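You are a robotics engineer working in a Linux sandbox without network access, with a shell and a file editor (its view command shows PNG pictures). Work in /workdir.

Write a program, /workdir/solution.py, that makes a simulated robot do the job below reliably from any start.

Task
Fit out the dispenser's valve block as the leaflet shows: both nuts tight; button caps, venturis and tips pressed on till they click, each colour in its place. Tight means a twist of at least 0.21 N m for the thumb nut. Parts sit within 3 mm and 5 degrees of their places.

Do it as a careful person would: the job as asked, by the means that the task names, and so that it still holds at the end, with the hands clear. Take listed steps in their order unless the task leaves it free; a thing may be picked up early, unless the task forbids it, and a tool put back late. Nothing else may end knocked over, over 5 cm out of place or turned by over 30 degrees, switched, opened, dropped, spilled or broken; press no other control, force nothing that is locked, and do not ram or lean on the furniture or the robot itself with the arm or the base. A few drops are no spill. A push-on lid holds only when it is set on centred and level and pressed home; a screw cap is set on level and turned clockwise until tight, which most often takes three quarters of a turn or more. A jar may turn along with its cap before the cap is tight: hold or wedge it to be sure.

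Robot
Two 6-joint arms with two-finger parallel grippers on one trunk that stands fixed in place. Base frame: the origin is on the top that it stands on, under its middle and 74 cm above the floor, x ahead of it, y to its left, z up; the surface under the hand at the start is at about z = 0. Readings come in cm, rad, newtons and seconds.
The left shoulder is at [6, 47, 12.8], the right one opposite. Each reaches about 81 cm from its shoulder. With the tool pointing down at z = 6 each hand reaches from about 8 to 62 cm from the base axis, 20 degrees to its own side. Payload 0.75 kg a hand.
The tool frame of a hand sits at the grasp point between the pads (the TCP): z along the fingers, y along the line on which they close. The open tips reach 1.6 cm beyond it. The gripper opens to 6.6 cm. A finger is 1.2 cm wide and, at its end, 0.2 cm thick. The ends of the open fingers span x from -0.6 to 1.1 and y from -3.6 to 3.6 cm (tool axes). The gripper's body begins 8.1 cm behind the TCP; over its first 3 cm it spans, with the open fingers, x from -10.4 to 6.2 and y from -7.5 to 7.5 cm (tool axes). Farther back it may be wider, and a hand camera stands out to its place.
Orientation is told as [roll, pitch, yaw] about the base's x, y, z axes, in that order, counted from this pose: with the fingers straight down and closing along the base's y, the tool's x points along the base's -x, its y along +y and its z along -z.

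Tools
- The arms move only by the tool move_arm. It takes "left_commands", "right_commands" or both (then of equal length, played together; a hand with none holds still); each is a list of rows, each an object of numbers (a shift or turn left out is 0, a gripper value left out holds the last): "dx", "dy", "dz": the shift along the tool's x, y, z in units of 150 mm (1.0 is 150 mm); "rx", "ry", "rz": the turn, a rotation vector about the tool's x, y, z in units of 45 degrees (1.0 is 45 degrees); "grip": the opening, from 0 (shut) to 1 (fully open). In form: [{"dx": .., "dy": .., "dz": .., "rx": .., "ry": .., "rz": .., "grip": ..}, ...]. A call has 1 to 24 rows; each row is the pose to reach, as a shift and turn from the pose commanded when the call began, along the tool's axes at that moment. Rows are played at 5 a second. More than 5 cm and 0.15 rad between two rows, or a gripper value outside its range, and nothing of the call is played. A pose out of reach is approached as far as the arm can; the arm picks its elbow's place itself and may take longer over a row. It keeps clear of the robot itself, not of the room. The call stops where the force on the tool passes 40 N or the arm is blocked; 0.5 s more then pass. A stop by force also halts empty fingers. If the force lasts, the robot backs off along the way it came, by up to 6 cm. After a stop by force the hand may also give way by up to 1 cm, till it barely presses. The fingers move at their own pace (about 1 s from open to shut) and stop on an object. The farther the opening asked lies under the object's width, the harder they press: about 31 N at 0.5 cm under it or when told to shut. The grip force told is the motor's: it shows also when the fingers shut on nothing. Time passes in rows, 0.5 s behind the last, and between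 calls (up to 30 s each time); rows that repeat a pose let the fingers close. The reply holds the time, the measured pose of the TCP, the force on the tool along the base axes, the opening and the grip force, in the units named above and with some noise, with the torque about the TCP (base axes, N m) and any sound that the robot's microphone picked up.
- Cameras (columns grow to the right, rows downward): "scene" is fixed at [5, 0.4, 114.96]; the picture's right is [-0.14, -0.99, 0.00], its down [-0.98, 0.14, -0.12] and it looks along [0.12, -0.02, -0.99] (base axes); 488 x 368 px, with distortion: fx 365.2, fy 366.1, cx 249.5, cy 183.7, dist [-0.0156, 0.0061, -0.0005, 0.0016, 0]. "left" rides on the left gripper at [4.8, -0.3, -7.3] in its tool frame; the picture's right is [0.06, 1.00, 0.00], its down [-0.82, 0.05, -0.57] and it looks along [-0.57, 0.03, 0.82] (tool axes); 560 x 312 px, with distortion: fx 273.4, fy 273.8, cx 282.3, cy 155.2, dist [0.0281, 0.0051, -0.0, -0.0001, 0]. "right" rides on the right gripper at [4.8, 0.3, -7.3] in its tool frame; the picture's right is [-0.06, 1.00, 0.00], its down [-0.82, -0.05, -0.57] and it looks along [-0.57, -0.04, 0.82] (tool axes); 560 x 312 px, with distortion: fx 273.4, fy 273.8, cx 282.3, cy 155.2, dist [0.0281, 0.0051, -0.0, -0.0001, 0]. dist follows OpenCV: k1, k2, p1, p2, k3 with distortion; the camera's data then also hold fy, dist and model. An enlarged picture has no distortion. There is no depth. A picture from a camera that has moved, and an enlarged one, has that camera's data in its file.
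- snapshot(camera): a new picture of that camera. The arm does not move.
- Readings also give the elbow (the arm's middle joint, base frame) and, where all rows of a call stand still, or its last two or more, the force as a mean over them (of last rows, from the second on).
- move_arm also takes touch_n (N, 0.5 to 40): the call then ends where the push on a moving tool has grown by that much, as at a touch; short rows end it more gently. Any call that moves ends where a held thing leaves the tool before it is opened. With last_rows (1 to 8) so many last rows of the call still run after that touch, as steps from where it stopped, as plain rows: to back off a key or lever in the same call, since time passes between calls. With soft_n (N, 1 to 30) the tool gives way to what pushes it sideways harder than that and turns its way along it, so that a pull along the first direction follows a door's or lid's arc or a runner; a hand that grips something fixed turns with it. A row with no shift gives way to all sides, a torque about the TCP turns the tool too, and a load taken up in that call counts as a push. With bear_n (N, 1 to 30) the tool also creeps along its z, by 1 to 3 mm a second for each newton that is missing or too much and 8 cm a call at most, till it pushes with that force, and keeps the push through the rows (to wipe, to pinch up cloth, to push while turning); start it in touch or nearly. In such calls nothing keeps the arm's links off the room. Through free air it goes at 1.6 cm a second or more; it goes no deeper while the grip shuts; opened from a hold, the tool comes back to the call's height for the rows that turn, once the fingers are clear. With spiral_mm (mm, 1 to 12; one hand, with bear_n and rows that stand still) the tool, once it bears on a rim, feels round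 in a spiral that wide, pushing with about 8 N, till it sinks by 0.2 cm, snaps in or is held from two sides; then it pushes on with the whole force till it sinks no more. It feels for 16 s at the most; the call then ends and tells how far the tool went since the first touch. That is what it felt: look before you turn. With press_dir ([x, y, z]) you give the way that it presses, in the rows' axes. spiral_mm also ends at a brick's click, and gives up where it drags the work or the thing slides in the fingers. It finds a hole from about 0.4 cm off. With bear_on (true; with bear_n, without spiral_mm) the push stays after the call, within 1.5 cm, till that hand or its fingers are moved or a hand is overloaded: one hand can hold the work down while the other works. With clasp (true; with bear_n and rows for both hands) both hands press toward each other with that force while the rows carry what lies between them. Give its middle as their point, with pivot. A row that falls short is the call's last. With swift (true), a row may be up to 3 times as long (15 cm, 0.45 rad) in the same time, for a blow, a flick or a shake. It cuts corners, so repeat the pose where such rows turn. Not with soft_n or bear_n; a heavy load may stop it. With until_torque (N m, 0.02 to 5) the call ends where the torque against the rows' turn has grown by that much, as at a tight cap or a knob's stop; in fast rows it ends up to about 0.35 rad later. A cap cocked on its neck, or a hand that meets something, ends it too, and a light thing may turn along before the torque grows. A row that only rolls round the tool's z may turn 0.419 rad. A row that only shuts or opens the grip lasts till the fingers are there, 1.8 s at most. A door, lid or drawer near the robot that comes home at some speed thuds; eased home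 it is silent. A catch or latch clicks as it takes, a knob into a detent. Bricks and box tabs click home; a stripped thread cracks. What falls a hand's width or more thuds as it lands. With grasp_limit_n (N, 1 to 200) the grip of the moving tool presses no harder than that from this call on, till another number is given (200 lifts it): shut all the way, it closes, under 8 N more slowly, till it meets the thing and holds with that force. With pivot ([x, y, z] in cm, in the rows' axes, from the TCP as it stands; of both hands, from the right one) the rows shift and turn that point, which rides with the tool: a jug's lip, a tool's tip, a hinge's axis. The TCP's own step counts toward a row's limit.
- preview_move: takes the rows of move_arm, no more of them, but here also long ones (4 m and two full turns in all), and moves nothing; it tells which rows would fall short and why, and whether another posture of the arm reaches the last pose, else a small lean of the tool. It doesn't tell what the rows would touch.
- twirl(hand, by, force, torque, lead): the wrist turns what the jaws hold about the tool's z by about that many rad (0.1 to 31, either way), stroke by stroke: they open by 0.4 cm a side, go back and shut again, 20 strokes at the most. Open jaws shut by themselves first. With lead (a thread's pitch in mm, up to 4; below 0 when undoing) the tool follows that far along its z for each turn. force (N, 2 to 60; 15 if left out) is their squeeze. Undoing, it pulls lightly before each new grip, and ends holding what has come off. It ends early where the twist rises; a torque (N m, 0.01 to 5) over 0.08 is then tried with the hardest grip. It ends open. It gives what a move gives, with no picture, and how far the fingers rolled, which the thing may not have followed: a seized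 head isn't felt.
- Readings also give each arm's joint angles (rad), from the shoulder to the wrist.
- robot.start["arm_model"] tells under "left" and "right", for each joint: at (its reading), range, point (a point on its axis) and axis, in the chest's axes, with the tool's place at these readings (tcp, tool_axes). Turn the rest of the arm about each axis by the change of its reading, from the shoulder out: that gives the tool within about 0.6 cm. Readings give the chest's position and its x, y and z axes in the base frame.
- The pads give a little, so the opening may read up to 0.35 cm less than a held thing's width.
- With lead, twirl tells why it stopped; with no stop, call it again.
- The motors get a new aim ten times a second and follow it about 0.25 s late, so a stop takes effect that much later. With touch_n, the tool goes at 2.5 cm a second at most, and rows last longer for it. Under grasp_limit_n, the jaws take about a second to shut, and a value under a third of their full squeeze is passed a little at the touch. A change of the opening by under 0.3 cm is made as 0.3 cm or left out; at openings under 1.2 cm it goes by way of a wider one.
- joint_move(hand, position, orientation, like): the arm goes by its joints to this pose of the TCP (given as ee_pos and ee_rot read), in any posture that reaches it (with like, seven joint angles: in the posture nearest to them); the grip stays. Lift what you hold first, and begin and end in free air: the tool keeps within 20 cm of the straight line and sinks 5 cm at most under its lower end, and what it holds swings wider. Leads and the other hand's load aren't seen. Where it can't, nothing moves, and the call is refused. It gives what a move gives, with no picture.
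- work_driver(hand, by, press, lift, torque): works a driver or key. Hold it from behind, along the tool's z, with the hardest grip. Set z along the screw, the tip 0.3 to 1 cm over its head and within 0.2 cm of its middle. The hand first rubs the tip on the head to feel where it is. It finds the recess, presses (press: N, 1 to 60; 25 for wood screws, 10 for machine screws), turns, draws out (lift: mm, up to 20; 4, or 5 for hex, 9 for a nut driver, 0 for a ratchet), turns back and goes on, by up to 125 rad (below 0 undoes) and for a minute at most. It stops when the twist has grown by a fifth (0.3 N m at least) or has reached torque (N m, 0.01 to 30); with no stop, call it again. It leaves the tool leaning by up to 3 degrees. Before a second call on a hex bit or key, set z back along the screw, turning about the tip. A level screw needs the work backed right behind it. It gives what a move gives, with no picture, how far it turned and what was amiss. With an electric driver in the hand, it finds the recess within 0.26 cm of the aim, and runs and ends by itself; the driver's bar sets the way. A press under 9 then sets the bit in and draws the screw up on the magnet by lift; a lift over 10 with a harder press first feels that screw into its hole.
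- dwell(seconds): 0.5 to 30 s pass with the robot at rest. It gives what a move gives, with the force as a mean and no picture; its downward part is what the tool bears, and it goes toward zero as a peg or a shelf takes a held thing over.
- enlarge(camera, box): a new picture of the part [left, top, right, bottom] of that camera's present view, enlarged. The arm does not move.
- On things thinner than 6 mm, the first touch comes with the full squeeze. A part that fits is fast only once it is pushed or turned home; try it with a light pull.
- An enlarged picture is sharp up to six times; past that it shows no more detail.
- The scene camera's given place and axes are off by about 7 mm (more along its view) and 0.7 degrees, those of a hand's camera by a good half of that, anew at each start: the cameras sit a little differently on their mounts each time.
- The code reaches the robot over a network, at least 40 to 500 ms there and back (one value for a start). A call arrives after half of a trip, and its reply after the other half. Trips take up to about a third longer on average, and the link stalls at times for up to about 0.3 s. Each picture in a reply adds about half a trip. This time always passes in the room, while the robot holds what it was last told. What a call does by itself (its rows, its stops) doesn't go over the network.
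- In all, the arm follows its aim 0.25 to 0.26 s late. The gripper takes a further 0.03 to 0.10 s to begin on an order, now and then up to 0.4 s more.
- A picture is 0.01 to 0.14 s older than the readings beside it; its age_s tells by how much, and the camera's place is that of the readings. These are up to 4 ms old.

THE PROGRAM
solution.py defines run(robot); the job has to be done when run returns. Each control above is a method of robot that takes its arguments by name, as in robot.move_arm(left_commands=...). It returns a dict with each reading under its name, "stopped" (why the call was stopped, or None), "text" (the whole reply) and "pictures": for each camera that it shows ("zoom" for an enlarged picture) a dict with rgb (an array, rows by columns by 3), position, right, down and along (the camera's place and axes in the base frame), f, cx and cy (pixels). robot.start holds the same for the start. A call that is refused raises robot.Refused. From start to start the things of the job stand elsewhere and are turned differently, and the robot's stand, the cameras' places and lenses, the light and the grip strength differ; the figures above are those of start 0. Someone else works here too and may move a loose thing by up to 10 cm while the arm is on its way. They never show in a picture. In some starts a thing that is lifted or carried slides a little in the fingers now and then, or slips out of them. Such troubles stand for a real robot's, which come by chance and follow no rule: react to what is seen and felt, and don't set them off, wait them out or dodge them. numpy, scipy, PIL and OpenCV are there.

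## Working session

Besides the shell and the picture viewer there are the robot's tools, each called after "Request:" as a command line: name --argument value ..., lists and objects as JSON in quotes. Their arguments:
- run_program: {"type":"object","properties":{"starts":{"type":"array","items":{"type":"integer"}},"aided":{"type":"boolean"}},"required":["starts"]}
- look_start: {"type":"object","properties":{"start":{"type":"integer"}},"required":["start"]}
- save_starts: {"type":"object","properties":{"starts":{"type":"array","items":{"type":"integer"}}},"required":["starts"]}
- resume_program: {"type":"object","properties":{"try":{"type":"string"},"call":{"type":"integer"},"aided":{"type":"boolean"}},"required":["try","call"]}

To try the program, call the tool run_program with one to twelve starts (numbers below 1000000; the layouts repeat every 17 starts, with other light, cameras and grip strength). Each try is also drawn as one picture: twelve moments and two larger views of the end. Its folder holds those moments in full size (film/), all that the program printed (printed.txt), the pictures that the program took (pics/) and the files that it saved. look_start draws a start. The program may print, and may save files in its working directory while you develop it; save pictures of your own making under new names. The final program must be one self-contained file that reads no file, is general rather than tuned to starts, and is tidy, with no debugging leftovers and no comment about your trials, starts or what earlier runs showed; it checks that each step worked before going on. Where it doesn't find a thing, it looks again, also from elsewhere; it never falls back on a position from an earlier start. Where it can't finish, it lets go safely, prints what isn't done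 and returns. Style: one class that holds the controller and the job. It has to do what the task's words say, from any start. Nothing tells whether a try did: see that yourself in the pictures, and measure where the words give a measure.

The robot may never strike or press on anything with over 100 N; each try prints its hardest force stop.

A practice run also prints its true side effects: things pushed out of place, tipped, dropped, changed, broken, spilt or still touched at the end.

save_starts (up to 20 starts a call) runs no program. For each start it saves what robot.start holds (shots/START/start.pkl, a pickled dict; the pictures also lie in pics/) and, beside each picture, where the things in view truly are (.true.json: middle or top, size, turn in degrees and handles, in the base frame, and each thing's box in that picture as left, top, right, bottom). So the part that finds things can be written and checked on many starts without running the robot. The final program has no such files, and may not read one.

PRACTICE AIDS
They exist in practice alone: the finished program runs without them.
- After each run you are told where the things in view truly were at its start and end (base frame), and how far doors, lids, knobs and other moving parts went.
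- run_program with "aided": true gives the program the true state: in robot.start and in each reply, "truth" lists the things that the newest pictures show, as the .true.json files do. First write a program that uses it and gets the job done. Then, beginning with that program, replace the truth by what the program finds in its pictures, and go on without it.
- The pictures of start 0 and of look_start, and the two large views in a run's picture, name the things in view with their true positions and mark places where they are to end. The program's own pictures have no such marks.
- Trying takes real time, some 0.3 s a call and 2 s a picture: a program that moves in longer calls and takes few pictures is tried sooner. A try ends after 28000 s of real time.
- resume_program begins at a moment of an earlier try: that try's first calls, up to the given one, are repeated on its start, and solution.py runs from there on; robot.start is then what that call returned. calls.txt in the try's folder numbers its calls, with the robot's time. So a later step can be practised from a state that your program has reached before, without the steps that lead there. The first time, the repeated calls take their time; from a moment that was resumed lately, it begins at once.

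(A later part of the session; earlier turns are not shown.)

```bash
cd /workdir && cat dev/parts/20_motion.py
```

```text
class Fitter:
    """The controller and the job."""

    def __init__(self, robot):
        self.robot = robot
        self.reply = robot.start
        self.offset = {hand: np.zeros(6) for hand in SIDE}
        self.given = {hand: self.given_mount(hand) for hand in SIDE}
        self.mount = dict(self.given)
        self.lens = {hand: {'f': picture['f'], 'centre': (picture['cx'], picture['cy'])}
                     for hand, picture in robot.start['pictures'].items()}
        self.held = {hand: None for hand in SIDE}
        self.tried = {hand: [] for hand in SIDE}
        self.aim, self.adrift = {}, set()
        for hand in SIDE:
            self.lose_aim(hand)
        self.sightings, self.greys = [], {hand: [] for hand in SIDE}
        self.block = self.rests = self.leaflet = None
        self.boards, self.parts, self.done, self.clicked = [], [], set(), False

    # ---------------------------------------------------------------- readings

    def call(self, name, **arguments):
        """Use a control, keep its readings and listen for a part that clicks home or pops off again.
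        A refusal counts as a stop."""
        try:
            reply = getattr(self.robot, name)(**arguments)
        except self.robot.Refused as refusal:
            reply = {'stopped': f'refused: {refusal}', 'text': ''}
        self.reply = {**self.reply, **reply}
        snap, pop = (reply.get('text', '').rfind(sound) for sound in ('snap', 'pop'))
        self.clicked = self.clicked if snap == pop else snap > pop
        return self.reply

    def read_pose(self, hand):
        frame = pose(self.reply[hand + '_ee_pos'])
        turn = Rotation.from_euler('xyz', self.reply[hand + '_ee_rot'])
        frame[:3, :3] = turn.as_matrix() @ FINGERS_DOWN
        return frame

    def given_mount(self, hand):
        picture = self.reply['pictures'][hand]
        axes = np.transpose([picture[axis] for axis in ('right', 'down', 'along')])
        camera = pose(picture['position'], Rotation.from_matrix(axes).as_rotvec())
        return inverse(self.read_pose(hand)) @ camera

    def joints(self, hand):
        """The true joint angles."""
        return backward(hand, self.read_pose(hand)) + self.offset[hand]

    def tool(self, hand):
        """The true pose of the tool."""
        return forward(hand, self.joints(hand))

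    def width(self, hand):
        return self.reply[hand + '_width']

    # ---------------------------------------------------------------- room to move

    def those(self, state, kind=None):
        return [part for part in self.parts if part.state == state and kind in (None, part.kind)]

    def scenery(self):
        """What stands on the bench, other than the boards and the loose parts."""
        out = list(ROBOT)
        if self.block is not None:
            out += [crate(self.block, corners) for corners in (BLOCK_BODY, *BLOCK_LUGS)]
            for x, y, profile in BLOCK_POSTS:
                out += drums(self.block @ pose((x, y, 0)), profile)
        if self.leaflet is not None:
            out += [crate(self.leaflet @ spin(1, LEAFLET_LEAN), EASEL)]
        if self.rests is not None:
            out += [crate(self.rests, corners) for corners in RESTS]
        return out + bodies(self.those('seated'))

    def obstacles(self, without=None):
        """Everything that a hand may not touch; until the bench is known, a wide berth."""
        out = self.scenery() + [crate(frame, BOARD_BODY) for frame in self.boards]
        out += bodies(part for part in self.those('loose') if part is not without)
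        if self.leaflet is not None:
            out += [crate(self.leaflet @ spin(1, LEAFLET_LEAN), EASEL_BERTH)]
        if self.block is not None:
            wall = BENCH[0] if self.leaflet is not None else 26
            out += [crate(self.block, ((wall, -90, -5), (wall + 30, 90, 90)))]
        if not self.parts:
            out += [crate(pose(), ((-10, -70, 0), (70, 70, 6)))]
        return out

    @staticmethod
    def room(tools, width, solids, load=np.zeros((0, 3)), most=3.0):
        """For each tool pose, the least gap between the hand with its load and anything else."""
        points, extra = hand_points(width)
        points, extra = apply(tools, np.vstack([points, load])), np.r_[extra, np.zeros(len(load))]
        return np.minimum((np.minimum(gaps(points, solids, most + 0.5), points[..., 2]) - extra).min(-1), most)

    @staticmethod
    def own_room(hand, tools, width):
        """About how far the hand is from where the arm would refuse it for its own base."""
        points = apply(tools, [(0, width / 2, -1.7), (0, -width / 2, -1.7), (0, 0, -11.2), (-5.6, 0, -17.4)])
        away = np.hypot(norm(points[..., :2] - SHOULDER[hand][:2]), np.maximum(points[..., 2] - 3.5, 0))
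        return (away - (13.8, 13.8, 18.2, 19.5)).min(-1)

    def strain(self, hand, tools, width=OPEN, berth=2.3):
        """How awkward each tool pose is for the arm: infinite where it can't be taken with this berth
        to its base.  Poses that were tried in vain count as awkward."""
        joints, near = backward(hand, tools), self.own_room(hand, tools, width)
        spare = np.minimum(joints - JOINT_LOW, JOINT_HIGH - joints)
        cost = 4 * (np.maximum(0.25 - spare, 0) ** 2).sum(-1) + 0.4 * np.maximum(3 - near, 0) ** 2
        for tried in self.tried[hand]:
            cost += 2 * np.exp(-(norm((tools - tried)[..., :3, 3]) / 3) ** 2
                               - ((tools - tried)[..., :3, :3] ** 2).sum((-1, -2)) / 0.3)
        return np.where((spare.min(-1) > 0) & (near > berth), cost, np.inf)

    # ---------------------------------------------------------------- moving

    def lose_aim(self, hand):
        """The arm's commanded pose is no longer known: guess it from where the arm hangs."""
        self.aim[hand] = forward(hand, self.at_rest(hand, self.joints(hand)))
        self.adrift.add(hand)

    def regain_aim(self, hand):
        """Lift the hand clear and give the arm its aim in full, for the rows that follow."""
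        start, tool = self.joints(hand), self.tool(hand)
        clear = np.clip(self.raised(hand, start, tool[2, 3] + 1.5), JOINT_LOW, JOINT_HIGH)
        self.follow(hand, self.timed(hand, [start, clear], 0.6), False)
        aim = self.aim[hand]
        turn = Rotation.from_matrix(aim[:3, :3] @ FINGERS_DOWN).as_euler('xyz')
        if not self.call('joint_move', hand=hand, position=aim[:3, 3].tolist(), orientation=turn.tolist(),
                         like=np.insert(backward(hand, aim), 2, 0).tolist())['stopped']:
            self.adrift.discard(hand)

    def play(self, hand, commands, openings=()):
        """Send joint commands as rows, with openings of the fingers by row; False if the arm was
        stopped or fell short."""
        aims, fingers, openings = [self.aim[hand]], {}, dict(openings)
        for index, aim in enumerate(forward(hand, commands)):
            if index in openings:
                fingers[len(aims)] = {'grip': min(openings[index] / OPEN, 1.0)}
            step = twist(inverse(aims[-1]) @ aim)
            aims += list(between(aims[-1], aim, int(max(norm(step[:3]) / 4.7, norm(step[3:]) / 0.14)) + 2)[1:])
        for first in range(1, len(aims), 24):
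            batch = np.array(aims[first:first + 24])
            steps = twist(inverse(self.aim[hand]) @ batch) / ([15] * 3 + [np.pi / 4] * 3)
            rows = [dict(zip(('dx', 'dy', 'dz', 'rx', 'ry', 'rz'), step), **fingers.get(index, {}))
                    for index, step in enumerate(steps.tolist(), first)]
            self.call('move_arm', **{hand + '_commands': rows})
            self.aim[hand] = batch[-1]
            if self.reply['stopped'] or 'short by' in self.reply['text']:
                self.lose_aim(hand)
                return False
        return True

    def grip(self, hand, opening):
        self.call('move_arm', **{hand + '_commands': [{'grip': min(opening / OPEN, 1.0)}]})

    def roll(self, hand, angle, count, sink=0.0, **options):
        """Turn the tool about its z in so many rows; True if the turn was ended by the torque asked for."""
        rows = [{'rz': share * angle * 4 / np.pi, 'dz': share * sink / 15}
                for share in np.linspace(0, 1, count + 1)[1:].tolist()]
        stopped = self.call('move_arm', **{hand + '_commands': rows}, **options)['stopped']
        pivot = pose(options.get('pivot', (0, 0, 0)))
        self.aim[hand] = self.aim[hand] @ pivot @ pose((0, 0, sink), (0, 0, angle)) @ inverse(pivot)
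        if stopped or 'short by' in self.reply['text']:
            self.lose_aim(hand)
        return 'torque grew' in (stopped or '')

    def at_rest(self, hand, joints):
        """The commands under which the joints hang at these true angles."""
        return joints - self.offset[hand] - SAG * weight(hand, joints)

    def follow(self, hand, path, exact=True, openings=()):
        """Run through true joint angles, one set a row, leading the joints by their sag and
        friction; at the end the lead for the friction is taken back, so that they don't creep."""
        path = np.array(path)
        load, rest = weight(hand, path), self.at_rest(hand, path)
        way = np.diff(path, axis=0, prepend=[self.joints(hand)])
        for k in range(1, len(way)):
            way[k] = np.where(np.abs(way[k]) < 5e-4, way[k] + way[k - 1], way[k])
        lead = rest + np.clip(way / 2.5e-3, -1, 1) * (FRICTION + LOAD_FRICTION * np.abs(load))
        return self.play(hand, np.vstack([lead] + [lead[-1]] * 2 * exact + [rest[-1]]), openings)

    @staticmethod
    def timed(hand, corners, pace=1.0):
        """Rows along straight lines between joint angles, easing in and out."""
        fine = np.vstack([np.linspace(a, b, 25)[:-1] for a, b in zip(corners, corners[1:])]
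                         + [corners[-1]])
        tools = forward(hand, fine)
        steps = twist(inverse(tools[:-1]) @ tools[1:])
        need = np.maximum(norm(steps[:, :3]) / 3.4, norm(steps[:, 3:]) / 0.115) / pace
        done = np.r_[0, np.cumsum(need + 1e-9)]
        count = int(np.ceil(done[-1] + 1))
        speed = np.minimum(np.minimum(np.arange(count), np.arange(count)[::-1]) + 0.5, 1)
        marks = np.cumsum(speed) / speed.sum() * done[-1]
        return np.stack([np.interp(marks, done, column) for column in fine.T], 1)

    def glide(self, hand, tool, pace=0.3, exact=True):
        """Go straight to a tool pose near by."""
        return self.follow(hand, self.timed(hand, backward(hand, between(self.tool(hand), tool, 5)), pace), exact)

    def miss(self, hand, tool, points):
        """How far these points of the tool are from where a tool pose has them; height counts less."""
        return norm((apply(self.tool(hand), points) - apply(tool, points)) * (1, 1, 0.25)).max()

    def nudge(self, hand, tool, points, within):
        """Correct the arm till these points of the tool are where a tool pose has them.  Rows count from
        a commanded pose that is never told, so the reckoned one is drawn toward how the arm hangs."""
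        for _ in range(7):
            if self.miss(hand, tool, points) < within:
                break
            drift = twist(inverse(self.aim[hand]) @ forward(hand, self.at_rest(hand, self.joints(hand))))
            pull = pose(0.3 * drift[:3].clip(-0.3, 0.3), 0.15 * drift[3:].clip(-0.006, 0.006))
            self.aim[hand] = self.aim[hand] @ pull
            if not self.follow(hand, [backward(hand, tool)]):
                break

    def raised(self, hand, joints, height):
        """The same tool pose, lifted till its lowest point is that high, as far as the arm can."""
        tool = forward(hand, joints)
        lowest = apply(tool, np.vstack([self.carried(hand), hand_points(OPEN)[0]]))[:, 2].min()
        tool = lifted(tool, max(height - lowest, 0))
        for _ in range(30):
            out = backward(hand, tool)
            if out[2] > min(joints[2], 0.6) - 1e-6:
                break
            inward = (SHOULDER[hand] - tool[:3, 3] + HAND * tool[:3, 2]) * (1, 1, 0)
            tool = pose(0.3 * inward / norm(inward)) @ tool
        return np.clip(out, np.minimum(JOINT_LOW, joints), np.maximum(JOINT_HIGH, joints))

    def carried(self, hand):
        """Points on what the hand holds, in the tool frame."""
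        part = self.held[hand]
        return np.zeros((0, 3)) if part is None else apply(part.in_hand, skin(part.kind))

    def route(self, hand, goal, opening):
        """The lowest of a few ways up, across and down that keeps clear of everything, if need be
        with the arm drawn in on the way; None if all of them would touch something."""
        start, solids, load = self.joints(hand), self.obstacles(), self.carried(hand)
        widths, best = (self.width(hand), max(self.width(hand), opening), opening), (-np.inf, None)
        drawn_in = backward(hand, PARK[hand])[1:5]
        for tucks, height in itertools.product(((), (0,), (1,), (0, 1)), (0, 5, 8, 11, 13, 16, 20, 25)):
            ends = [self.raised(hand, joints, height) for joints in (start, goal)]
            across = [ends[0], *(np.r_[ends[k][0], drawn_in, ends[k][5]] for k in tucks), ends[1]]
            legs = [forward(hand, path) for path in (np.linspace(start, ends[0], 8), np.vstack(np.linspace(
                across[:-1], across[1:], 50)), np.linspace(ends[1], goal, 8))]
            up, over, down = (np.minimum(self.room(leg, width, solids, load), self.own_room(hand, leg, width) + 0.5)
                              for leg, width in zip(legs, widths))
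            close = not tucks and norm(ends[0] - ends[1]) < 0.15
            wanted = np.clip(min(up[0], down[-1]) - 0.1, 0.3, 2.0) if close else 2.0
            spare = min(over.min() - wanted, up.min() - min(up[0], 2.0) + 0.3, down.min() - min(down[-1], 2.0) + 0.3)
            if spare - 0.1 * len(tucks) > best[0] and over.min() > 0.3 and down.min() > min(down[-1] - 0.1, 0):
                best = spare - 0.1 * len(tucks), [start, *across, goal]
                if spare >= 0:
                    break
        return best[1]

    def travel(self, hand, tool, exact=False, opening=None):
        """Go to a tool pose through free air, setting the fingers on the way; False if it isn't reached."""
        if hand in self.adrift:
            self.regain_aim(hand)
        corners = self.route(hand, backward(hand, tool), opening or self.width(hand))
        if corners:
            path, openings = self.timed(hand, corners), {}
            if opening and abs(opening - self.width(hand)) > 0.1:
                up, over = (norm(path - corners[k]).argmin() for k in (1, -2))
                wait = max(int(abs(opening - self.width(hand)) + 1) - (over - up), 0)
                path, openings = np.insert(path, [over] * wait, path[over], 0), {up: opening}
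            if self.follow(hand, path, exact, openings) and norm((self.tool(hand) - tool)[:3, 3]) < 2:
                return True
        self.tried[hand].append(tool)
        return False

    def vantage(self, hand, point, distance, slant=0.0, bearing=None, lengthwise=None, past=()):
        """A tool pose from which the camera sees the point between the fingertips, looking down at about
        that slant; if asked, along a bearing, with a direction upright in the picture, or past obstacles."""
        lean, heading, roll = (angles.ravel() for angles in np.meshgrid(
            np.radians(np.arange(0, 51, 10)), np.radians(np.arange(0, 360, 30)),
            np.radians(np.arange(0, 360, 15))))
        tools = spin(2, heading) @ spin(1, np.pi + lean) @ spin(2, roll)
        rays = (tools @ self.mount[hand])[:, :3, :3] @ (0, -0.1, 0.995)
        tools[:, :3, 3] = point - distance * rays - (tools @ self.mount[hand])[:, :3, 3]
        cost = (self.strain(hand, tools) + 6 * (np.arccos(-rays[:, 2].clip(-1, 1)) - slant) ** 2
                + 0.1 * norm(backward(hand, tools) - self.joints(hand)))
        if bearing is not None:
            cost += 3 * norm(rays[:, :2] - np.sin(slant) * np.array([np.cos(bearing), np.sin(bearing)]))
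        if lengthwise is not None:
            cost += 8 * (tools[:, :3, 1] @ lengthwise) ** 2
        cost += 3 * (1.6 - gaps(point - np.multiply.outer((2.5, 4, 6, 9), rays), past, 1.6).min(0)) ** 2
        order, solids = np.argsort(cost)[:np.isfinite(cost).sum()], self.obstacles()
        for first in range(0, len(order), 100):
            batch = tools[order[first:first + 100]]
            clear = self.room(batch, OPEN, solids, self.carried(hand)) > 2.2
            if clear.any():
                return SimpleNamespace(tool=batch[clear][0], cost=cost[order[first + clear.argmax()]])
        return None
```

```bash
cd /workdir && cat dev/parts/30_see.py dev/parts/40_find.py
```

```text
    # ---------------------------------------------------------------- seeing

    def shoot(self, hand, box=(0, 0) + PICTURE):
        """An undistorted picture, with the readings that belong to it."""
        picture = self.call('enlarge', camera=hand, box=[float(v) for v in box])['pictures']['zoom']
        shot = SimpleNamespace(hand=hand, rgb=picture['rgb'], f=picture['f'], width=self.width(hand),
                               centre=np.array([picture['cx'], picture['cy']]),
                               reading=self.joints(hand) - self.offset[hand])
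        return self.develop(shot)

    def zoom(self, hand, point, times=2.0):
        """An enlarged picture round a point."""
        camera = SimpleNamespace(camera=self.tool(hand) @ self.mount[hand], **self.lens[hand])
        half = np.array(PICTURE) / 2 / times
        centre = np.clip(project(camera, [point])[0], half, PICTURE - half)
        return self.shoot(hand, np.r_[centre - half, centre + half])

    def develop(self, shot):
        """Give a picture its true camera pose and mark the pixels that the fingers leave free."""
        shot.tool = forward(shot.hand, shot.reading + self.offset[shot.hand])
        shot.camera = shot.tool @ self.mount[shot.hand]
        shot.tone = cv2.GaussianBlur(shot.rgb.astype(np.float32), (0, 0), 0.8)
        shot.free = self.past_fingers(shot)
        shot.grain = np.float16(cv2.GaussianBlur(grain(shot.tone) * shot.free[..., None], (0, 0), 1.5))
        return shot

    @staticmethod
    def past_fingers(shot):
        mask = np.ones(PICTURE[::-1], np.uint8)
        for side in (1, -1):
            corners = apply(shot.tool, finger(shot.width, side, np.array([1.63, -4.0, -4.8])))
            hull = cv2.convexHull(project(shot, corners).round().astype(np.int32))
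            cv2.fillPoly(mask, [hull], 0)
            cv2.polylines(mask, [hull], True, 0, int(shot.f / 60) + 3)
        return mask > 0

    @staticmethod
    def edges(shot, form, frame, others=(), spacing=5):
        """The edge points of a shape that the picture should show: places, pixels and normals."""
        eye = shot.camera[:3, 3]
        local_eye = apply(inverse(frame), [eye])[0]
        local, ways = outline(form, local_eye, spacing * norm(local_eye) / shot.f)
        points = apply(frame, local)
        pixels = project(shot, points)
        seen = ((pixels > 3) & (pixels < np.subtract(PICTURE, 4))).all(1)
        seen &= apply(inverse(shot.camera), points)[:, 2] > 2
        seen[seen] = shot.free[pixels[seen, 1].astype(int), pixels[seen, 0].astype(int)]
        for body, place in [(form, frame), *others]:
            back = inverse(place)
            seen[seen] = ~hidden(body, apply(back, points[seen]), apply(back, [eye])[0])
        along = project(shot, points[seen] + 0.01 * ways[seen] @ frame[:3, :3].T) - pixels[seen]
        normals = along[:, ::-1] * (1, -1) / (norm(along)[:, None] + 1e-12)
        return points[seen], pixels[seen], normals

    @staticmethod
    def nearest_edge(shot, pixels, normals, scale):
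        """How far along each normal the likeliest edge lies, and how clear it is (0 to 1)."""
        reach = int(2 * scale) + 2
        steps = np.arange(-reach - 1, reach + 2)
        strip = 0
        for aside in (-1.5, 0, 1.5):
            at = (pixels + aside * normals[:, ::-1] * (1, -1))[:, None] + normals[:, None] * steps[:, None]
            strip = strip + cv2.remap(shot.tone, at.astype(np.float32), None, cv2.INTER_LINEAR,
                                      borderMode=cv2.BORDER_REPLICATE) / 3
        slope = norm(strip[:, 2:] - strip[:, :-2]) / (strip.mean((1, 2))[:, None] + 20)
        before, here, after, steps = slope[:, :-2], slope[:, 1:-1], slope[:, 2:], steps[2:-2]
        merit = ((here > before) & (here >= after)) * here / (here + 0.15)
        pick = np.arange(len(slope)), (merit * np.exp(-(steps / scale) ** 2 / 2.9)).argmax(1)
        before, here, after = before[pick], here[pick], after[pick]
        offset = steps[pick[1]] + (before - after) / np.minimum(2 * (before - 2 * here + after), -1e-6)
        found = merit[pick] > 0
        return np.where(found, offset, 0), found * here ** 2 / (here ** 2 + 0.04 ** 2)

    def following(self, shots, form, frame, shifts, others=()):
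        """How well the edges of a shape follow the run of those in the pictures, for each of these shifts."""
        total, count = np.zeros(len(shifts)), 12
        for shot in shots:
            points, _, normals = self.edges(shot, form, frame, others, 4)
            column, row = cell_of(project(shot, (points + shifts[:, None]).reshape(-1, 3)))
            angle = 2 * np.arctan2(normals[:, 1], normals[:, 0])
            wanted = np.c_[np.cos(angle), np.sin(angle)].ravel()
            total += shot.grain[row, column].reshape(len(shifts), len(wanted)) @ wanted
            count += len(points)
        return total / count

    def slide(self, shots, form, frame, axes, reach, others=()):
        """A shape shifted along the x and y of `axes`, up to `reach` each, to where it best fits the pictures."""
        shifts = grid(*reach, 0.07) @ axes[:3, :3].T
        gain = self.following(shots, form, frame, shifts, others) - 0.03 * norm(shifts)
        return pose(shifts[gain.argmax()]) @ frame

    def fit(self, shots, form, frame, spread, axes=None, scales=(5, 3.5, 2.5, 1.7, 1.2, 1), others=()):
        """Move a shape till its edges lie on those of the pictures.  `spread` tells how far it may
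        shift along and turn about `axes`; the score is the share of its edges that were found."""
        axes = pose(frame[:3, 3]) if axes is None else axes
        state, prior = np.zeros(6), np.diag(1 / np.square(spread))
        result = SimpleNamespace(frame=frame, score=0.0, count=0, information=prior)
        for scale in scales:
            rows = []
            for shot in shots:
                points, pixels, normals = self.edges(shot, form, result.frame, others)
                if len(points):
                    seen = apply(inverse(shot.camera), points)
                    pull = np.c_[normals, -(normals * seen[:, :2]).sum(1) / seen[:, 2]]
                    pull = pull * shot.f / seen[:, 2:] @ shot.camera[:3, :3].T @ axes[:3, :3]
                    lever = apply(inverse(axes), points) - state[:3]
                    rows.append(np.c_[pull, np.cross(lever, pull),
                                      np.transpose(self.nearest_edge(shot, pixels, normals, scale))])
            if sum(map(len, rows)) < 12:
                return result
            slopes, offsets, clear = np.split(np.vstack(rows), [6, 7], axis=1)
            step = np.zeros(6)
            for _ in range(6):
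                misses = offsets - slopes @ step[:, None]
                weighted = slopes * clear / (1 + (2 * misses / scale) ** 2) ** 2 / scale ** 2
                information = weighted.T @ slopes + prior
                step = np.linalg.solve(information, weighted.T @ offsets[:, 0] - prior @ state)
            state = twist(pose(state[:3] + step[:3], step[3:]) @ pose(turn=state[3:]))
            result = SimpleNamespace(frame=axes @ pose(state[:3], state[3:]) @ inverse(axes) @ frame,
                                     score=np.mean(clear * (np.abs(misses) < scale)),
                                     count=len(slopes), information=information)
        return result

    @staticmethod
    def from_above(shot, image, corner, size, cell, height):
        """Lay a picture onto a level grid (rows along y, columns along x); unseen cells are 0."""
        cells = pose((*corner, height)) @ np.diag([cell, cell, 1, 1])
        lens = np.array([[shot.f, 0, shot.centre[0]], [0, shot.f, shot.centre[1]], [0, 0, 1]])
        warp = lens @ (inverse(shot.camera) @ cells)[:3, [0, 1, 3]]
        flat = cv2.warpPerspective(np.float32(image), warp, size,
                                   flags=cv2.INTER_LINEAR | cv2.WARP_INVERSE_MAP)
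        columns, rows = np.meshgrid(np.arange(size[0]), np.arange(size[1]))
        flat[warp[2, 0] * columns + warp[2, 1] * rows + warp[2, 2] < 2] = 0
        return flat

    def search(self, shots, form, guess, level, span, turns=(0,), rises=(0,)):
        """Likely poses of a large shape, up to `span` from a guess, by the run of its edges."""
        cell, half = 0.15, 150
        slack = int(span / cell)
        corner, size = guess[:2, 3] - (half + slack) * cell, (2 * (half + slack),) * 2
        field, views = 0, 0
        for shot in shots:
            free = self.from_above(shot, shot.free, corner, size, cell, level)
            free = (cv2.erode(free, np.ones((5, 5))) > 0.99)[..., None]
            field = field + grain(self.from_above(shot, shot.tone, corner, size, cell, level)) * free
            views = views + free
        field = cv2.GaussianBlur(np.float32(field / np.maximum(views, 1)), (0, 0), 1.5)
        eye, found = shots[0].camera[:3, 3] if len(shots) == 1 else guess[:3, 3] + (0, 0, 1000), []
        for turn, rise in itertools.product(turns, rises):
            frame = lifted(guess, rise) @ spin(2, turn)
            local_eye = apply(inverse(frame), [eye])[0]
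            local, ways = outline(form, local_eye, 0.4)
            seen = ~hidden(form, local, local_eye)
            flat = [eye[:2] + (points - eye)[:, :2] * (level - eye[2]) / (points - eye)[:, 2:]
                    for points in (apply(frame, local[seen] + k * ways[seen]) for k in (0, 0.01))]
            angle = 2 * np.arctan2(*(flat[1] - flat[0]).T[::-1])
            cells = np.clip(((flat[0] - guess[:2, 3]) / cell).round().astype(int) + half, 0, 2 * half - 1)
            pattern = np.zeros((2 * half, 2 * half, 2), np.float32)
            pattern[cells[:, 1], cells[:, 0]] = -np.c_[np.cos(angle), np.sin(angle)]
            match = cv2.matchTemplate(field, pattern, cv2.TM_CCORR)
            for _ in range(3):
                _, best, _, at = cv2.minMaxLoc(match)
                found.append((best, pose((*(np.array(at) - slack) * cell, 0)) @ frame))
                cv2.circle(match, at, int(2 / cell), 0, -1)
        return [frame for _, frame in sorted(found, key=lambda item: -item[0])]

    # ---------------------------------------------------------------- calibration

    def find_block(self, shot, guess, span, turns=(0,), rises=(0,), tries=2):
        """The block's pose as this picture alone gives it."""
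        guesses = self.search([shot], BLOCK, guess, BLOCK_HEIGHT + 1, span, turns, rises)[:tries]
        fits = [self.fit([shot], BLOCK, frame, (3, 3, 3, 0.1, 0.1, 0.1), scales=(6, 4, 3, 2, 1.5, 1, 1))
                for frame in guesses]
        return max(fits, key=lambda found: (found.score - 0.5) * found.count)

    def note(self, shot, found):
        """Keep a sighting of the block: its pose in the camera's frame and how sure that is."""
        lever = np.eye(6)
        lever[:3, 3:] = np.cross(np.eye(3), shot.camera[:3, 3] - found.frame[:3, 3]).T
        doubt = lever @ np.linalg.inv(found.information) @ lever.T * 2
        doubt += np.diag(np.square([0.03, 0.03, 0.03, 0.001, 0.001, 0.001]))
        self.sightings.append((shot.hand, shot.reading, inverse(found.frame) @ shot.camera,
                               np.linalg.inv(np.linalg.cholesky(doubt))))

    def calibrate(self):
        """Joint offsets, camera mounts and the block's pose that explain all sightings best."""
        def unpack(x):
            return (pose((x[0], x[1], x[2]), (0, 0, x[3])), dict(zip(SIDE, x[4:16].reshape(2, 6))),
                    {hand: self.given[hand] @ pose(*part)
                     for hand, part in zip(SIDE, x[16:].reshape(2, 2, 3))})

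        def misses(x):
            block, offset, mount = unpack(x)
            out = [(x - usual) / spread]
            for hand in {sighting[0] for sighting in self.sightings}:
                readings, seen, whiten = map(np.array, zip(*[
                    sighting[1:] for sighting in self.sightings if sighting[0] == hand]))
                seen, meant = block @ seen, forward(hand, readings + offset[hand]) @ mount[hand]
                miss = np.c_[(meant - seen)[:, :3, 3], twist(meant @ inverse(seen))[:, 3:]]
                miss = np.einsum('nij,nj->ni', whiten, miss)
                out.append((miss / (1 + (norm(miss)[:, None] / 6) ** 2) ** 0.25).ravel())
            return np.concatenate(out)

        usual = np.r_[self.block[:2, 3], BLOCK_HEIGHT, twist(self.block)[5], np.zeros(24)]
        spread = np.r_[50, 50, 0.1, 1, [0.012, 0.012, 0.012, 0.04, 0.04, 0.04] * 2,
                       [0.4, 0.4, 0.4, 0.007, 0.007, 0.007] * 2]
        self.block, self.offset, self.mount = unpack(least_squares(misses, usual, x_scale=spread).x)

    def sight_block(self, hand, view, guess, *search, least=0.65):
        """Look for the block from a tool pose, and learn from what shows."""
        if view is None or not self.travel(hand, view.tool, exact=True):
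            return None
        shot = self.shoot(hand)
        found = self.find_block(shot, guess, *search)
        return (shot, found) if found.score > least and found.count > 200 else None

    def locate_block(self):
        """Look over the middle of the table till the block shows."""
        for hand, place in (('right', (26, 0)), ('right', (18, -6)), ('left', (24, 8)),
                            ('right', (34, -10)), ('left', (34, 12))):
            self.make_way(hand)
            view = self.vantage(hand, np.array([*place, 4.0]), 32, lengthwise=(0, 1, 0))
            seen = self.sight_block(hand, view, pose((*place, BLOCK_HEIGHT)), 18,
                                    np.arange(-0.42, 0.43, 0.06), (-1.2, 0, 1.2), 8)
            if seen:
                self.block = pose((*seen[1].frame[:2, 3], BLOCK_HEIGHT), (0, 0, twist(seen[1].frame)[5]))
                return True
        return False

    def learn(self, hand):
        """Look at the block from many sides, to learn where it is and how this arm truly stands."""
        side, count = SIDE[hand], 0
        self.make_way(hand)
        views = ((0, 31, 0, None), (0, 33, 0.2, 0), (4, 22, 0.25, -0.4), (6, 19, 0.3, -1), (6, 17, 0.4, -2),
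                 (2, 18, 0.7, -1.4), (-4, 19, 0.6, -1.3), (8, 17, 0.7, -0.3), (9, 17, 0.4, 0.7),
                 (9, 18, 0.3, 2.0), (10, 17, 0.5, 3.1), (9, 15, 0.05, 0.5))
        for along, distance, slant, bearing in views:
            if count and distance > 30:
                continue
            point = apply(self.block, [(-2, along * side, 1)])[0]
            view = self.vantage(hand, point, distance, slant, bearing and bearing * side,
                                None if count else self.block[:3, 1])
            search = (((9, (-0.06, 0, 0.06), (-1.2, 0, 1.2), 8), (3, (-0.05, 0, 0.05), (-0.7, 0.7), 3), (2,))
                      [min(count, 1) + (count > 4)])
            seen = self.sight_block(hand, view, self.block, *search)
            if seen:
                self.note(*seen)
                self.calibrate()
                self.balance(self.develop(seen[0]))
                count += 1
        return count >= 6

    def sweep(self, hand, cells, distance, slant):
        """Pictures from above that between them show these points of the table."""
        shots, left = [], np.ones(len(cells), bool)
        near = norm(cells[:, None] - cells[None]) < distance / 2.9
        while left.any():
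            self.make_way(hand)
            way = norm(cells - self.tool(hand)[:3, 3])
            best = np.argmax(np.where(left, (near & left).sum(1) - 0.25 * way, -np.inf))
            view = self.vantage(hand, cells[near[best] & left].mean(0), distance, slant)
            left[best] = False
            if view and self.travel(hand, view.tool, True, OPEN):
                shots.append(self.shoot(hand))
                left &= ~self.shows(shots[-1], cells)
            else:
                left &= ~near[best]
        return shots

    def shows(self, shot, points):
        """Which of these points lie well inside a picture, seen steeply and past the block."""
        eye = shot.camera[:3, 3]
        inside = cv2.erode(shot.free.astype(np.uint8), np.ones((31, 31)), borderValue=0)
        column, row = cell_of(project(shot, points))
        steep = norm((points - eye)[:, :2]) < 1.0 * eye[2]
        local = apply(inverse(self.block), np.vstack([points, eye]))
        return (inside[row, column] > 0) & steep & ~hidden(BLOCK, local[:-1], local[-1])

    def make_way(self, hand):
        """Take the other arm to its own side."""
        other = OTHER[hand]
        if norm(self.tool(other)[:3, 3] - PARK[other][:3, 3]) > 3:
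            self.travel(other, PARK[other])

    # ---------------------------------------------------------------- finding the parts

    def balance(self, shot):
        """Take the block's top as grey, for this camera's colours."""
        spots = [(x, y, 0) for x in (-8, -5.3, -1.6, 4.4) for y in (-13, -6.6, 0, 6.6, 13)]
        column, row = cell_of(project(shot, apply(self.block, spots)))
        samples = shot.tone[row, column]
        self.greys[shot.hand] += list(samples[shot.free[row, column] & (samples.max(1) < 245)])

    @staticmethod
    def scale(shot):
        """About how many pixels a centimetre on the table takes up."""
        return shot.f / shot.camera[2, 3]

    @staticmethod
    def covered(shot, solids):
        """The pixels that these obstacles take up."""
        groups = []
        for body in solids:
            points = np.maximum(surface(body), (-np.inf, -np.inf, 0))
            groups.append(project(shot, points[apply(inverse(shot.camera), points)[:, 2] > 1]))
        return fill(np.zeros(PICTURE[::-1], np.uint8), groups) > 0

    def against_ground(self, shot):
        """The pixels that look onto the table or a board, onto or near a board, and past the scenery;
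        and each pixel's tone as a share of the ground's round it."""
        boards = [crate(frame, BOARD_BODY) for frame in self.boards]
        tops = [solid(lifted(body.frame, body.half[2]), body.half * (1, 1, 0)) for body in boards]
        scale, wood, sides = self.scale(shot), self.covered(shot, tops), self.covered(shot, boards)
        clear = shot.free & ~self.covered(shot, self.scenery() + bodies(self.those('loose', 'plate')))
        ratio, window = np.ones_like(shot.tone), (int(6 * scale),) * 2
        for region in (clear & ~sides, clear & wood):
            if region.sum() > 50:
                usual = np.median(shot.tone[region], 0) + 1
                like = np.float32(region & (np.abs(np.log((shot.tone + 1) / usual)).max(2) < 0.35))
                ground = ((cv2.blur(shot.tone * like[..., None], window) + 0.05 * usual)
                          / (cv2.blur(like, window)[..., None] + 0.05))
                ratio[region] = (shot.tone / ground)[region]
        return SimpleNamespace(plain=clear & (wood | ~sides), wood=wood, clear=clear, ratio=ratio,
                               near_wood=cv2.dilate(np.uint8(sides), disc(0.35 * scale)) > 0)

    def colour_masks(self, shot, ground):
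        """The pixels of each colour that the parts have."""
        grey = np.median([sample / sample.mean() for sample in self.greys[shot.hand]], 0)
        hue, saturation, value = cv2.split(cv2.cvtColor(np.float32(shot.tone / grey), cv2.COLOR_RGB2HSV))
        masks, scale, ratio = {}, self.scale(shot), ground.ratio
        for colour, (centre, spread, least, most) in HUES.items():
            off = np.abs((hue - centre + 180) % 360 - 180)
            core = (off < spread) & (saturation > least) & (saturation <= most) & (value * saturation > 12)
            rim = (off < spread + 5) & (saturation > (0.4 if colour == 'blue' else 0.6 * least))
            rim &= ~(ground.near_wood & (np.abs(hue - 32) < 14)) & (value * saturation > 10)
            core = opened(core, 0.12 * scale)
            masks[colour] = core | cv2.dilate(core, disc(0.5 * scale)) & rim
        tint, drab = ratio[..., 0] / (ratio[..., 2] + 1e-3), (saturation < 0.24) & ground.plain
        lit = drab & (ratio.max(2) > 1.2) & (ratio.min(2) > 0.9)
        shaded = drab & (ratio.max(2) > 0.6) & np.where(ground.wood, tint < 0.88, tint > 1.12)
        masks['pale'] = lit | cv2.dilate(opened(lit, 0.25 * scale), disc(1.7 * scale)) & shaded
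        dark = np.where(ground.wood, ratio[..., 0] < 0.66, ratio[..., 2] / tint.clip(1, 1.3) ** 1.5 < 0.5)
        masks['black'] = dark & (value * saturation < 0.3 * value + 5) & ground.plain
        masks = {colour: opened(mask, 0.08 * scale) for colour, mask in masks.items()}
        rings = (np.abs((hue + 180) % 360 - 183) < 16) & (saturation > 0.2) & ground.plain
        masks['black'] |= cv2.dilate(masks['black'], disc(1.1 * scale)) & rings
        return masks

    def evidence(self, shot):
        """For each colour: 1 where a part of it shows, -1 where none does, 0 where none could."""
        if not hasattr(shot, 'evidence'):
            shot.evidence, ground, scale = {}, self.against_ground(shot), self.scale(shot)
            for colour, mask in self.colour_masks(shot, ground).items():
                mask = cv2.morphologyEx(mask & ground.clear, cv2.MORPH_CLOSE, disc(0.2 * scale))
                for contour in cv2.findContours(mask, cv2.RETR_LIST, cv2.CHAIN_APPROX_SIMPLE)[0]:
                    if cv2.contourArea(contour) < 9 * scale ** 2:
                        cv2.fillPoly(mask, [contour], 1)
                shot.evidence[colour] = np.where(mask, np.int8(1), -np.int8(ground.plain))
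        return shot.evidence

    def match(self, shot, part, frame, reach):
        """Slide a part's silhouette over the evidence by up to `reach` pixels.  Gives its pose, how
        well the picture agrees with it (up to 1), and the share of it that could show."""
        groups = hulls(shot, FACES[part.kind], frame)
        size = np.ptp(groups.reshape(-1, 2), axis=0)
        if size.max() > 600:
            return frame, 0.0, 0.0
        border = 0.12 * size.min() + 2
        low = np.floor(groups.min((0, 1)) - border - 1).astype(int)
        width, height = (size + 2 * border + 4).astype(int)
        inside = fill(np.zeros((height, width), np.uint8), groups - low)
        around = cv2.dilate(inside, disc(border)) - inside
        patch = cv2.warpAffine(np.float32(self.evidence(shot)[part.colour]), np.c_[np.eye(2), reach - low],
                               (width + 2 * reach, height + 2 * reach))
        gain = cv2.matchTemplate(patch, np.float32(inside) - 0.3 * np.float32(around), cv2.TM_CCORR)
        column, row = cv2.minMaxLoc(gain)[3]
        patch = patch[row:row + height, column:column + width]
        hit, miss = ((patch == sign)[inside > 0].sum() for sign in (1, -1))
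        spill, shown = (patch == 1)[around > 0].sum(), (hit + miss) / (inside.sum() + 1)
        centre = middle(part.kind, frame)
        pixel = project(shot, [centre])[0] + (column - reach, row - reach)
        frame = pose(on_level(shot, pixel, centre[2]) - centre) @ frame
        return frame, hit / (hit + miss + spill + 1) * self.marked(shot, part.kind, frame), shown

    @staticmethod
    def marked(shot, kind, frame):
        """1 if a venturi's red rings or a nut's brass bush show where they should, down to 0.5."""
        if kind not in MARKS:
            return 1.0
        points = np.vstack([circle(*ring) for ring in MARKS[kind]])
        points = points[~hidden(FORMS[kind], points, apply(inverse(frame), [shot.camera[:3, 3]])[0])]
        column, row = cell_of(project(shot, apply(frame, points)))
        red, _, blue = shot.tone[row, column][shot.free[row, column]].T
        return 0.5 + min(np.mean(red > 1.3 * blue + 8), 0.5) if len(red) > 3 else 0.75

    def levels(self, place, doubt=0.7):
        """The heights of what may lie under a place."""
        gap = gaps(np.r_[place[:2], -0.5], [crate(frame, np.multiply(BOARD_BODY, (1, 1, 0)) + [[0, 0, -9], [0, 0, 9]])
                                            for frame in self.boards])
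        return [0.0] * bool(gap > -doubt) + [BOARD_BODY[1][2]] * bool(gap < doubt)

    def explain(self, shot, part, pixel, reach):
        """The resting poses in which a part might explain a blob, each with its merit."""
        found = []
        for level in (0.0, BOARD_BODY[1][2]):
            place = on_level(shot, pixel, level + 1) - (0, 0, 1)
            if level in self.levels(place, 1.2):
                for stance in stances(part.kind):
                    frame, agreement, shown = self.match(shot, part, resting(part.kind, place, *stance), reach)
                    found.append((agreement * likelihood(part.kind, frame) * shown ** 0.3, frame))
        return found

    def spot(self, shot, near=None, within=5.0):
        """The loose parts that a picture shows, if asked only those near a place."""
        found = []
        for colour, evidence in self.evidence(shot).items():
            _, _, stats, centres = cv2.connectedComponentsWithStats(np.uint8(evidence > 0))
            for (*_, width, height, area), pixel in zip(stats[1:], centres[1:]):
                place = on_level(shot, pixel, 1.0)
                ray = place - shot.camera[:3, 3]
                scale = shot.f / (ray @ shot.camera[:3, 2])
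                if (not 1.0 < area / scale ** 2 < 45 or norm(ray[:2]) > -1.6 * ray[2] or not self.on_bench(place)
                        or near is not None and norm((place - near)[:2]) > within):
                    continue
                reach = int(max(0.6 * scale, (max(width, height) - 4 * scale) / 2))
                parts = [new_part(kind, colour) for kind in COLOURS if colour in COLOURS[kind]]
                for part in parts:
                    part.merit, part.frame = max(self.explain(shot, part, pixel, reach),
                                                 key=lambda item: item[0], default=(0, None))
                found.append(max(parts, key=lambda part: part.merit))
        return [part for part in found if part.merit > 0.55]

    def on_bench(self, place):
        x, y, _ = apply(inverse(self.block), [place])[0]
        return place[0] > -4 and x < BENCH[0] - 2.5 and abs(y) < BENCH[1] - 2

    def gather(self, shots):
        """The loose parts that these pictures agree on, the surest first."""
        found = [part for shot in shots for part in self.spot(shot)]
        for part in found:
            votes = np.array([self.match(shot, part, part.frame, 3)[1:] for shot in shots
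                              if norm((shot.camera - part.frame)[:2, 3]) < 1.6 * shot.camera[2, 3]] + [(0, 0)])
            part.merit = (votes[:, 0] @ votes[:, 1] ** 2 + 0.1 * part.merit) / (votes[:, 1] @ votes[:, 1] + 0.2)
            part.merit *= likelihood(part.kind, part.frame)
        kept = []
        for part in sorted(found, key=lambda part: -part.merit):
            if part.merit > 0.45 and gaps(centre_of(part), bodies(kept)) > 0.6 * RADIUS[part.kind]:
                kept.append(part)
        return kept

    def find_large(self, shots, form, guess, level):
        """The pose of a board, the plate or the leaflet, looked for round a guess."""
        shots = [shot for shot in shots if self.shows(shot, apply(guess, np.outer((-12, 0, 12), (0, 1, 0)))).any()]
        guesses = self.search(shots, form, guess, level, 12, np.arange(-0.4, 0.41, 0.04))[:4] if shots else []
        fits = [self.fit(shots, form, frame, (2, 2, 0.05, 0.003, 0.003, 0.1), scales=(5, 3.5, 2.5, 2))
                for frame in guesses]
        best = max(fits, key=lambda found: found.score, default=None)
        return best.frame if best and best.score > 0.7 and best.count > 80 else None

    def find_fixtures(self, shots):
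        """Look in these pictures for whichever of the boards, the leaflet and the plate is not known."""
        def beside(*place):
            return self.block @ pose(np.subtract(place, (0, 0, BLOCK_HEIGHT)))

        for side in SIDE.values():
            guess = beside(5.6, 32.4 * side, 0)
            if all(norm(frame[:3, 3] - guess[:3, 3]) > 20 for frame in self.boards):
                frame = self.find_large(shots, BOARD, guess, BOARD_BODY[1][2])
                self.boards += [] if frame is None else [frame]
        if self.leaflet is None:
            self.leaflet = self.find_large(shots, LEAFLET, beside(23, 0, 0), 0)
        for level in (REST_HEIGHT, 0):
            if not self.those('loose', 'plate') + self.those('seated', 'plate'):
                frame = self.find_large(shots, PLATE, beside(13.5, 0, level), level + LENGTH['plate'])
                self.parts += [] if frame is None else [new_part('plate', 'slate', frame, 1.0)]
                self.rests = frame if self.rests is None and level else self.rests

    def table_cells(self, hand):
        """Points all over this arm's half of the bench."""
        cells = np.array([(x, y * SIDE[hand], 1.0) for x in np.arange(0, 67, 3) for y in np.arange(0, 62, 3)])
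        easel = crate(self.block, ((24, -20, -5), (60, 20, 0)))
        return cells[(gaps(cells, self.scenery() + [easel]) > 0.5) & [self.on_bench(cell) for cell in cells]]

    def survey(self, distance=32, slant=0.1, place=(0, 0), radius=np.inf):
        """Look over the bench, or the part of it round a place, for all that stands and lies there."""
        shots = []
        for hand in sorted(SIDE, key=lambda hand: -abs(self.tool(hand)[1, 3] - PARK[hand][1, 3])):
            cells = self.table_cells(hand)
            shots += self.sweep(hand, cells[norm(cells[:, :2] - place[:2]) < radius], distance, slant)
        self.find_fixtures(shots)
        self.revise(shots)
```

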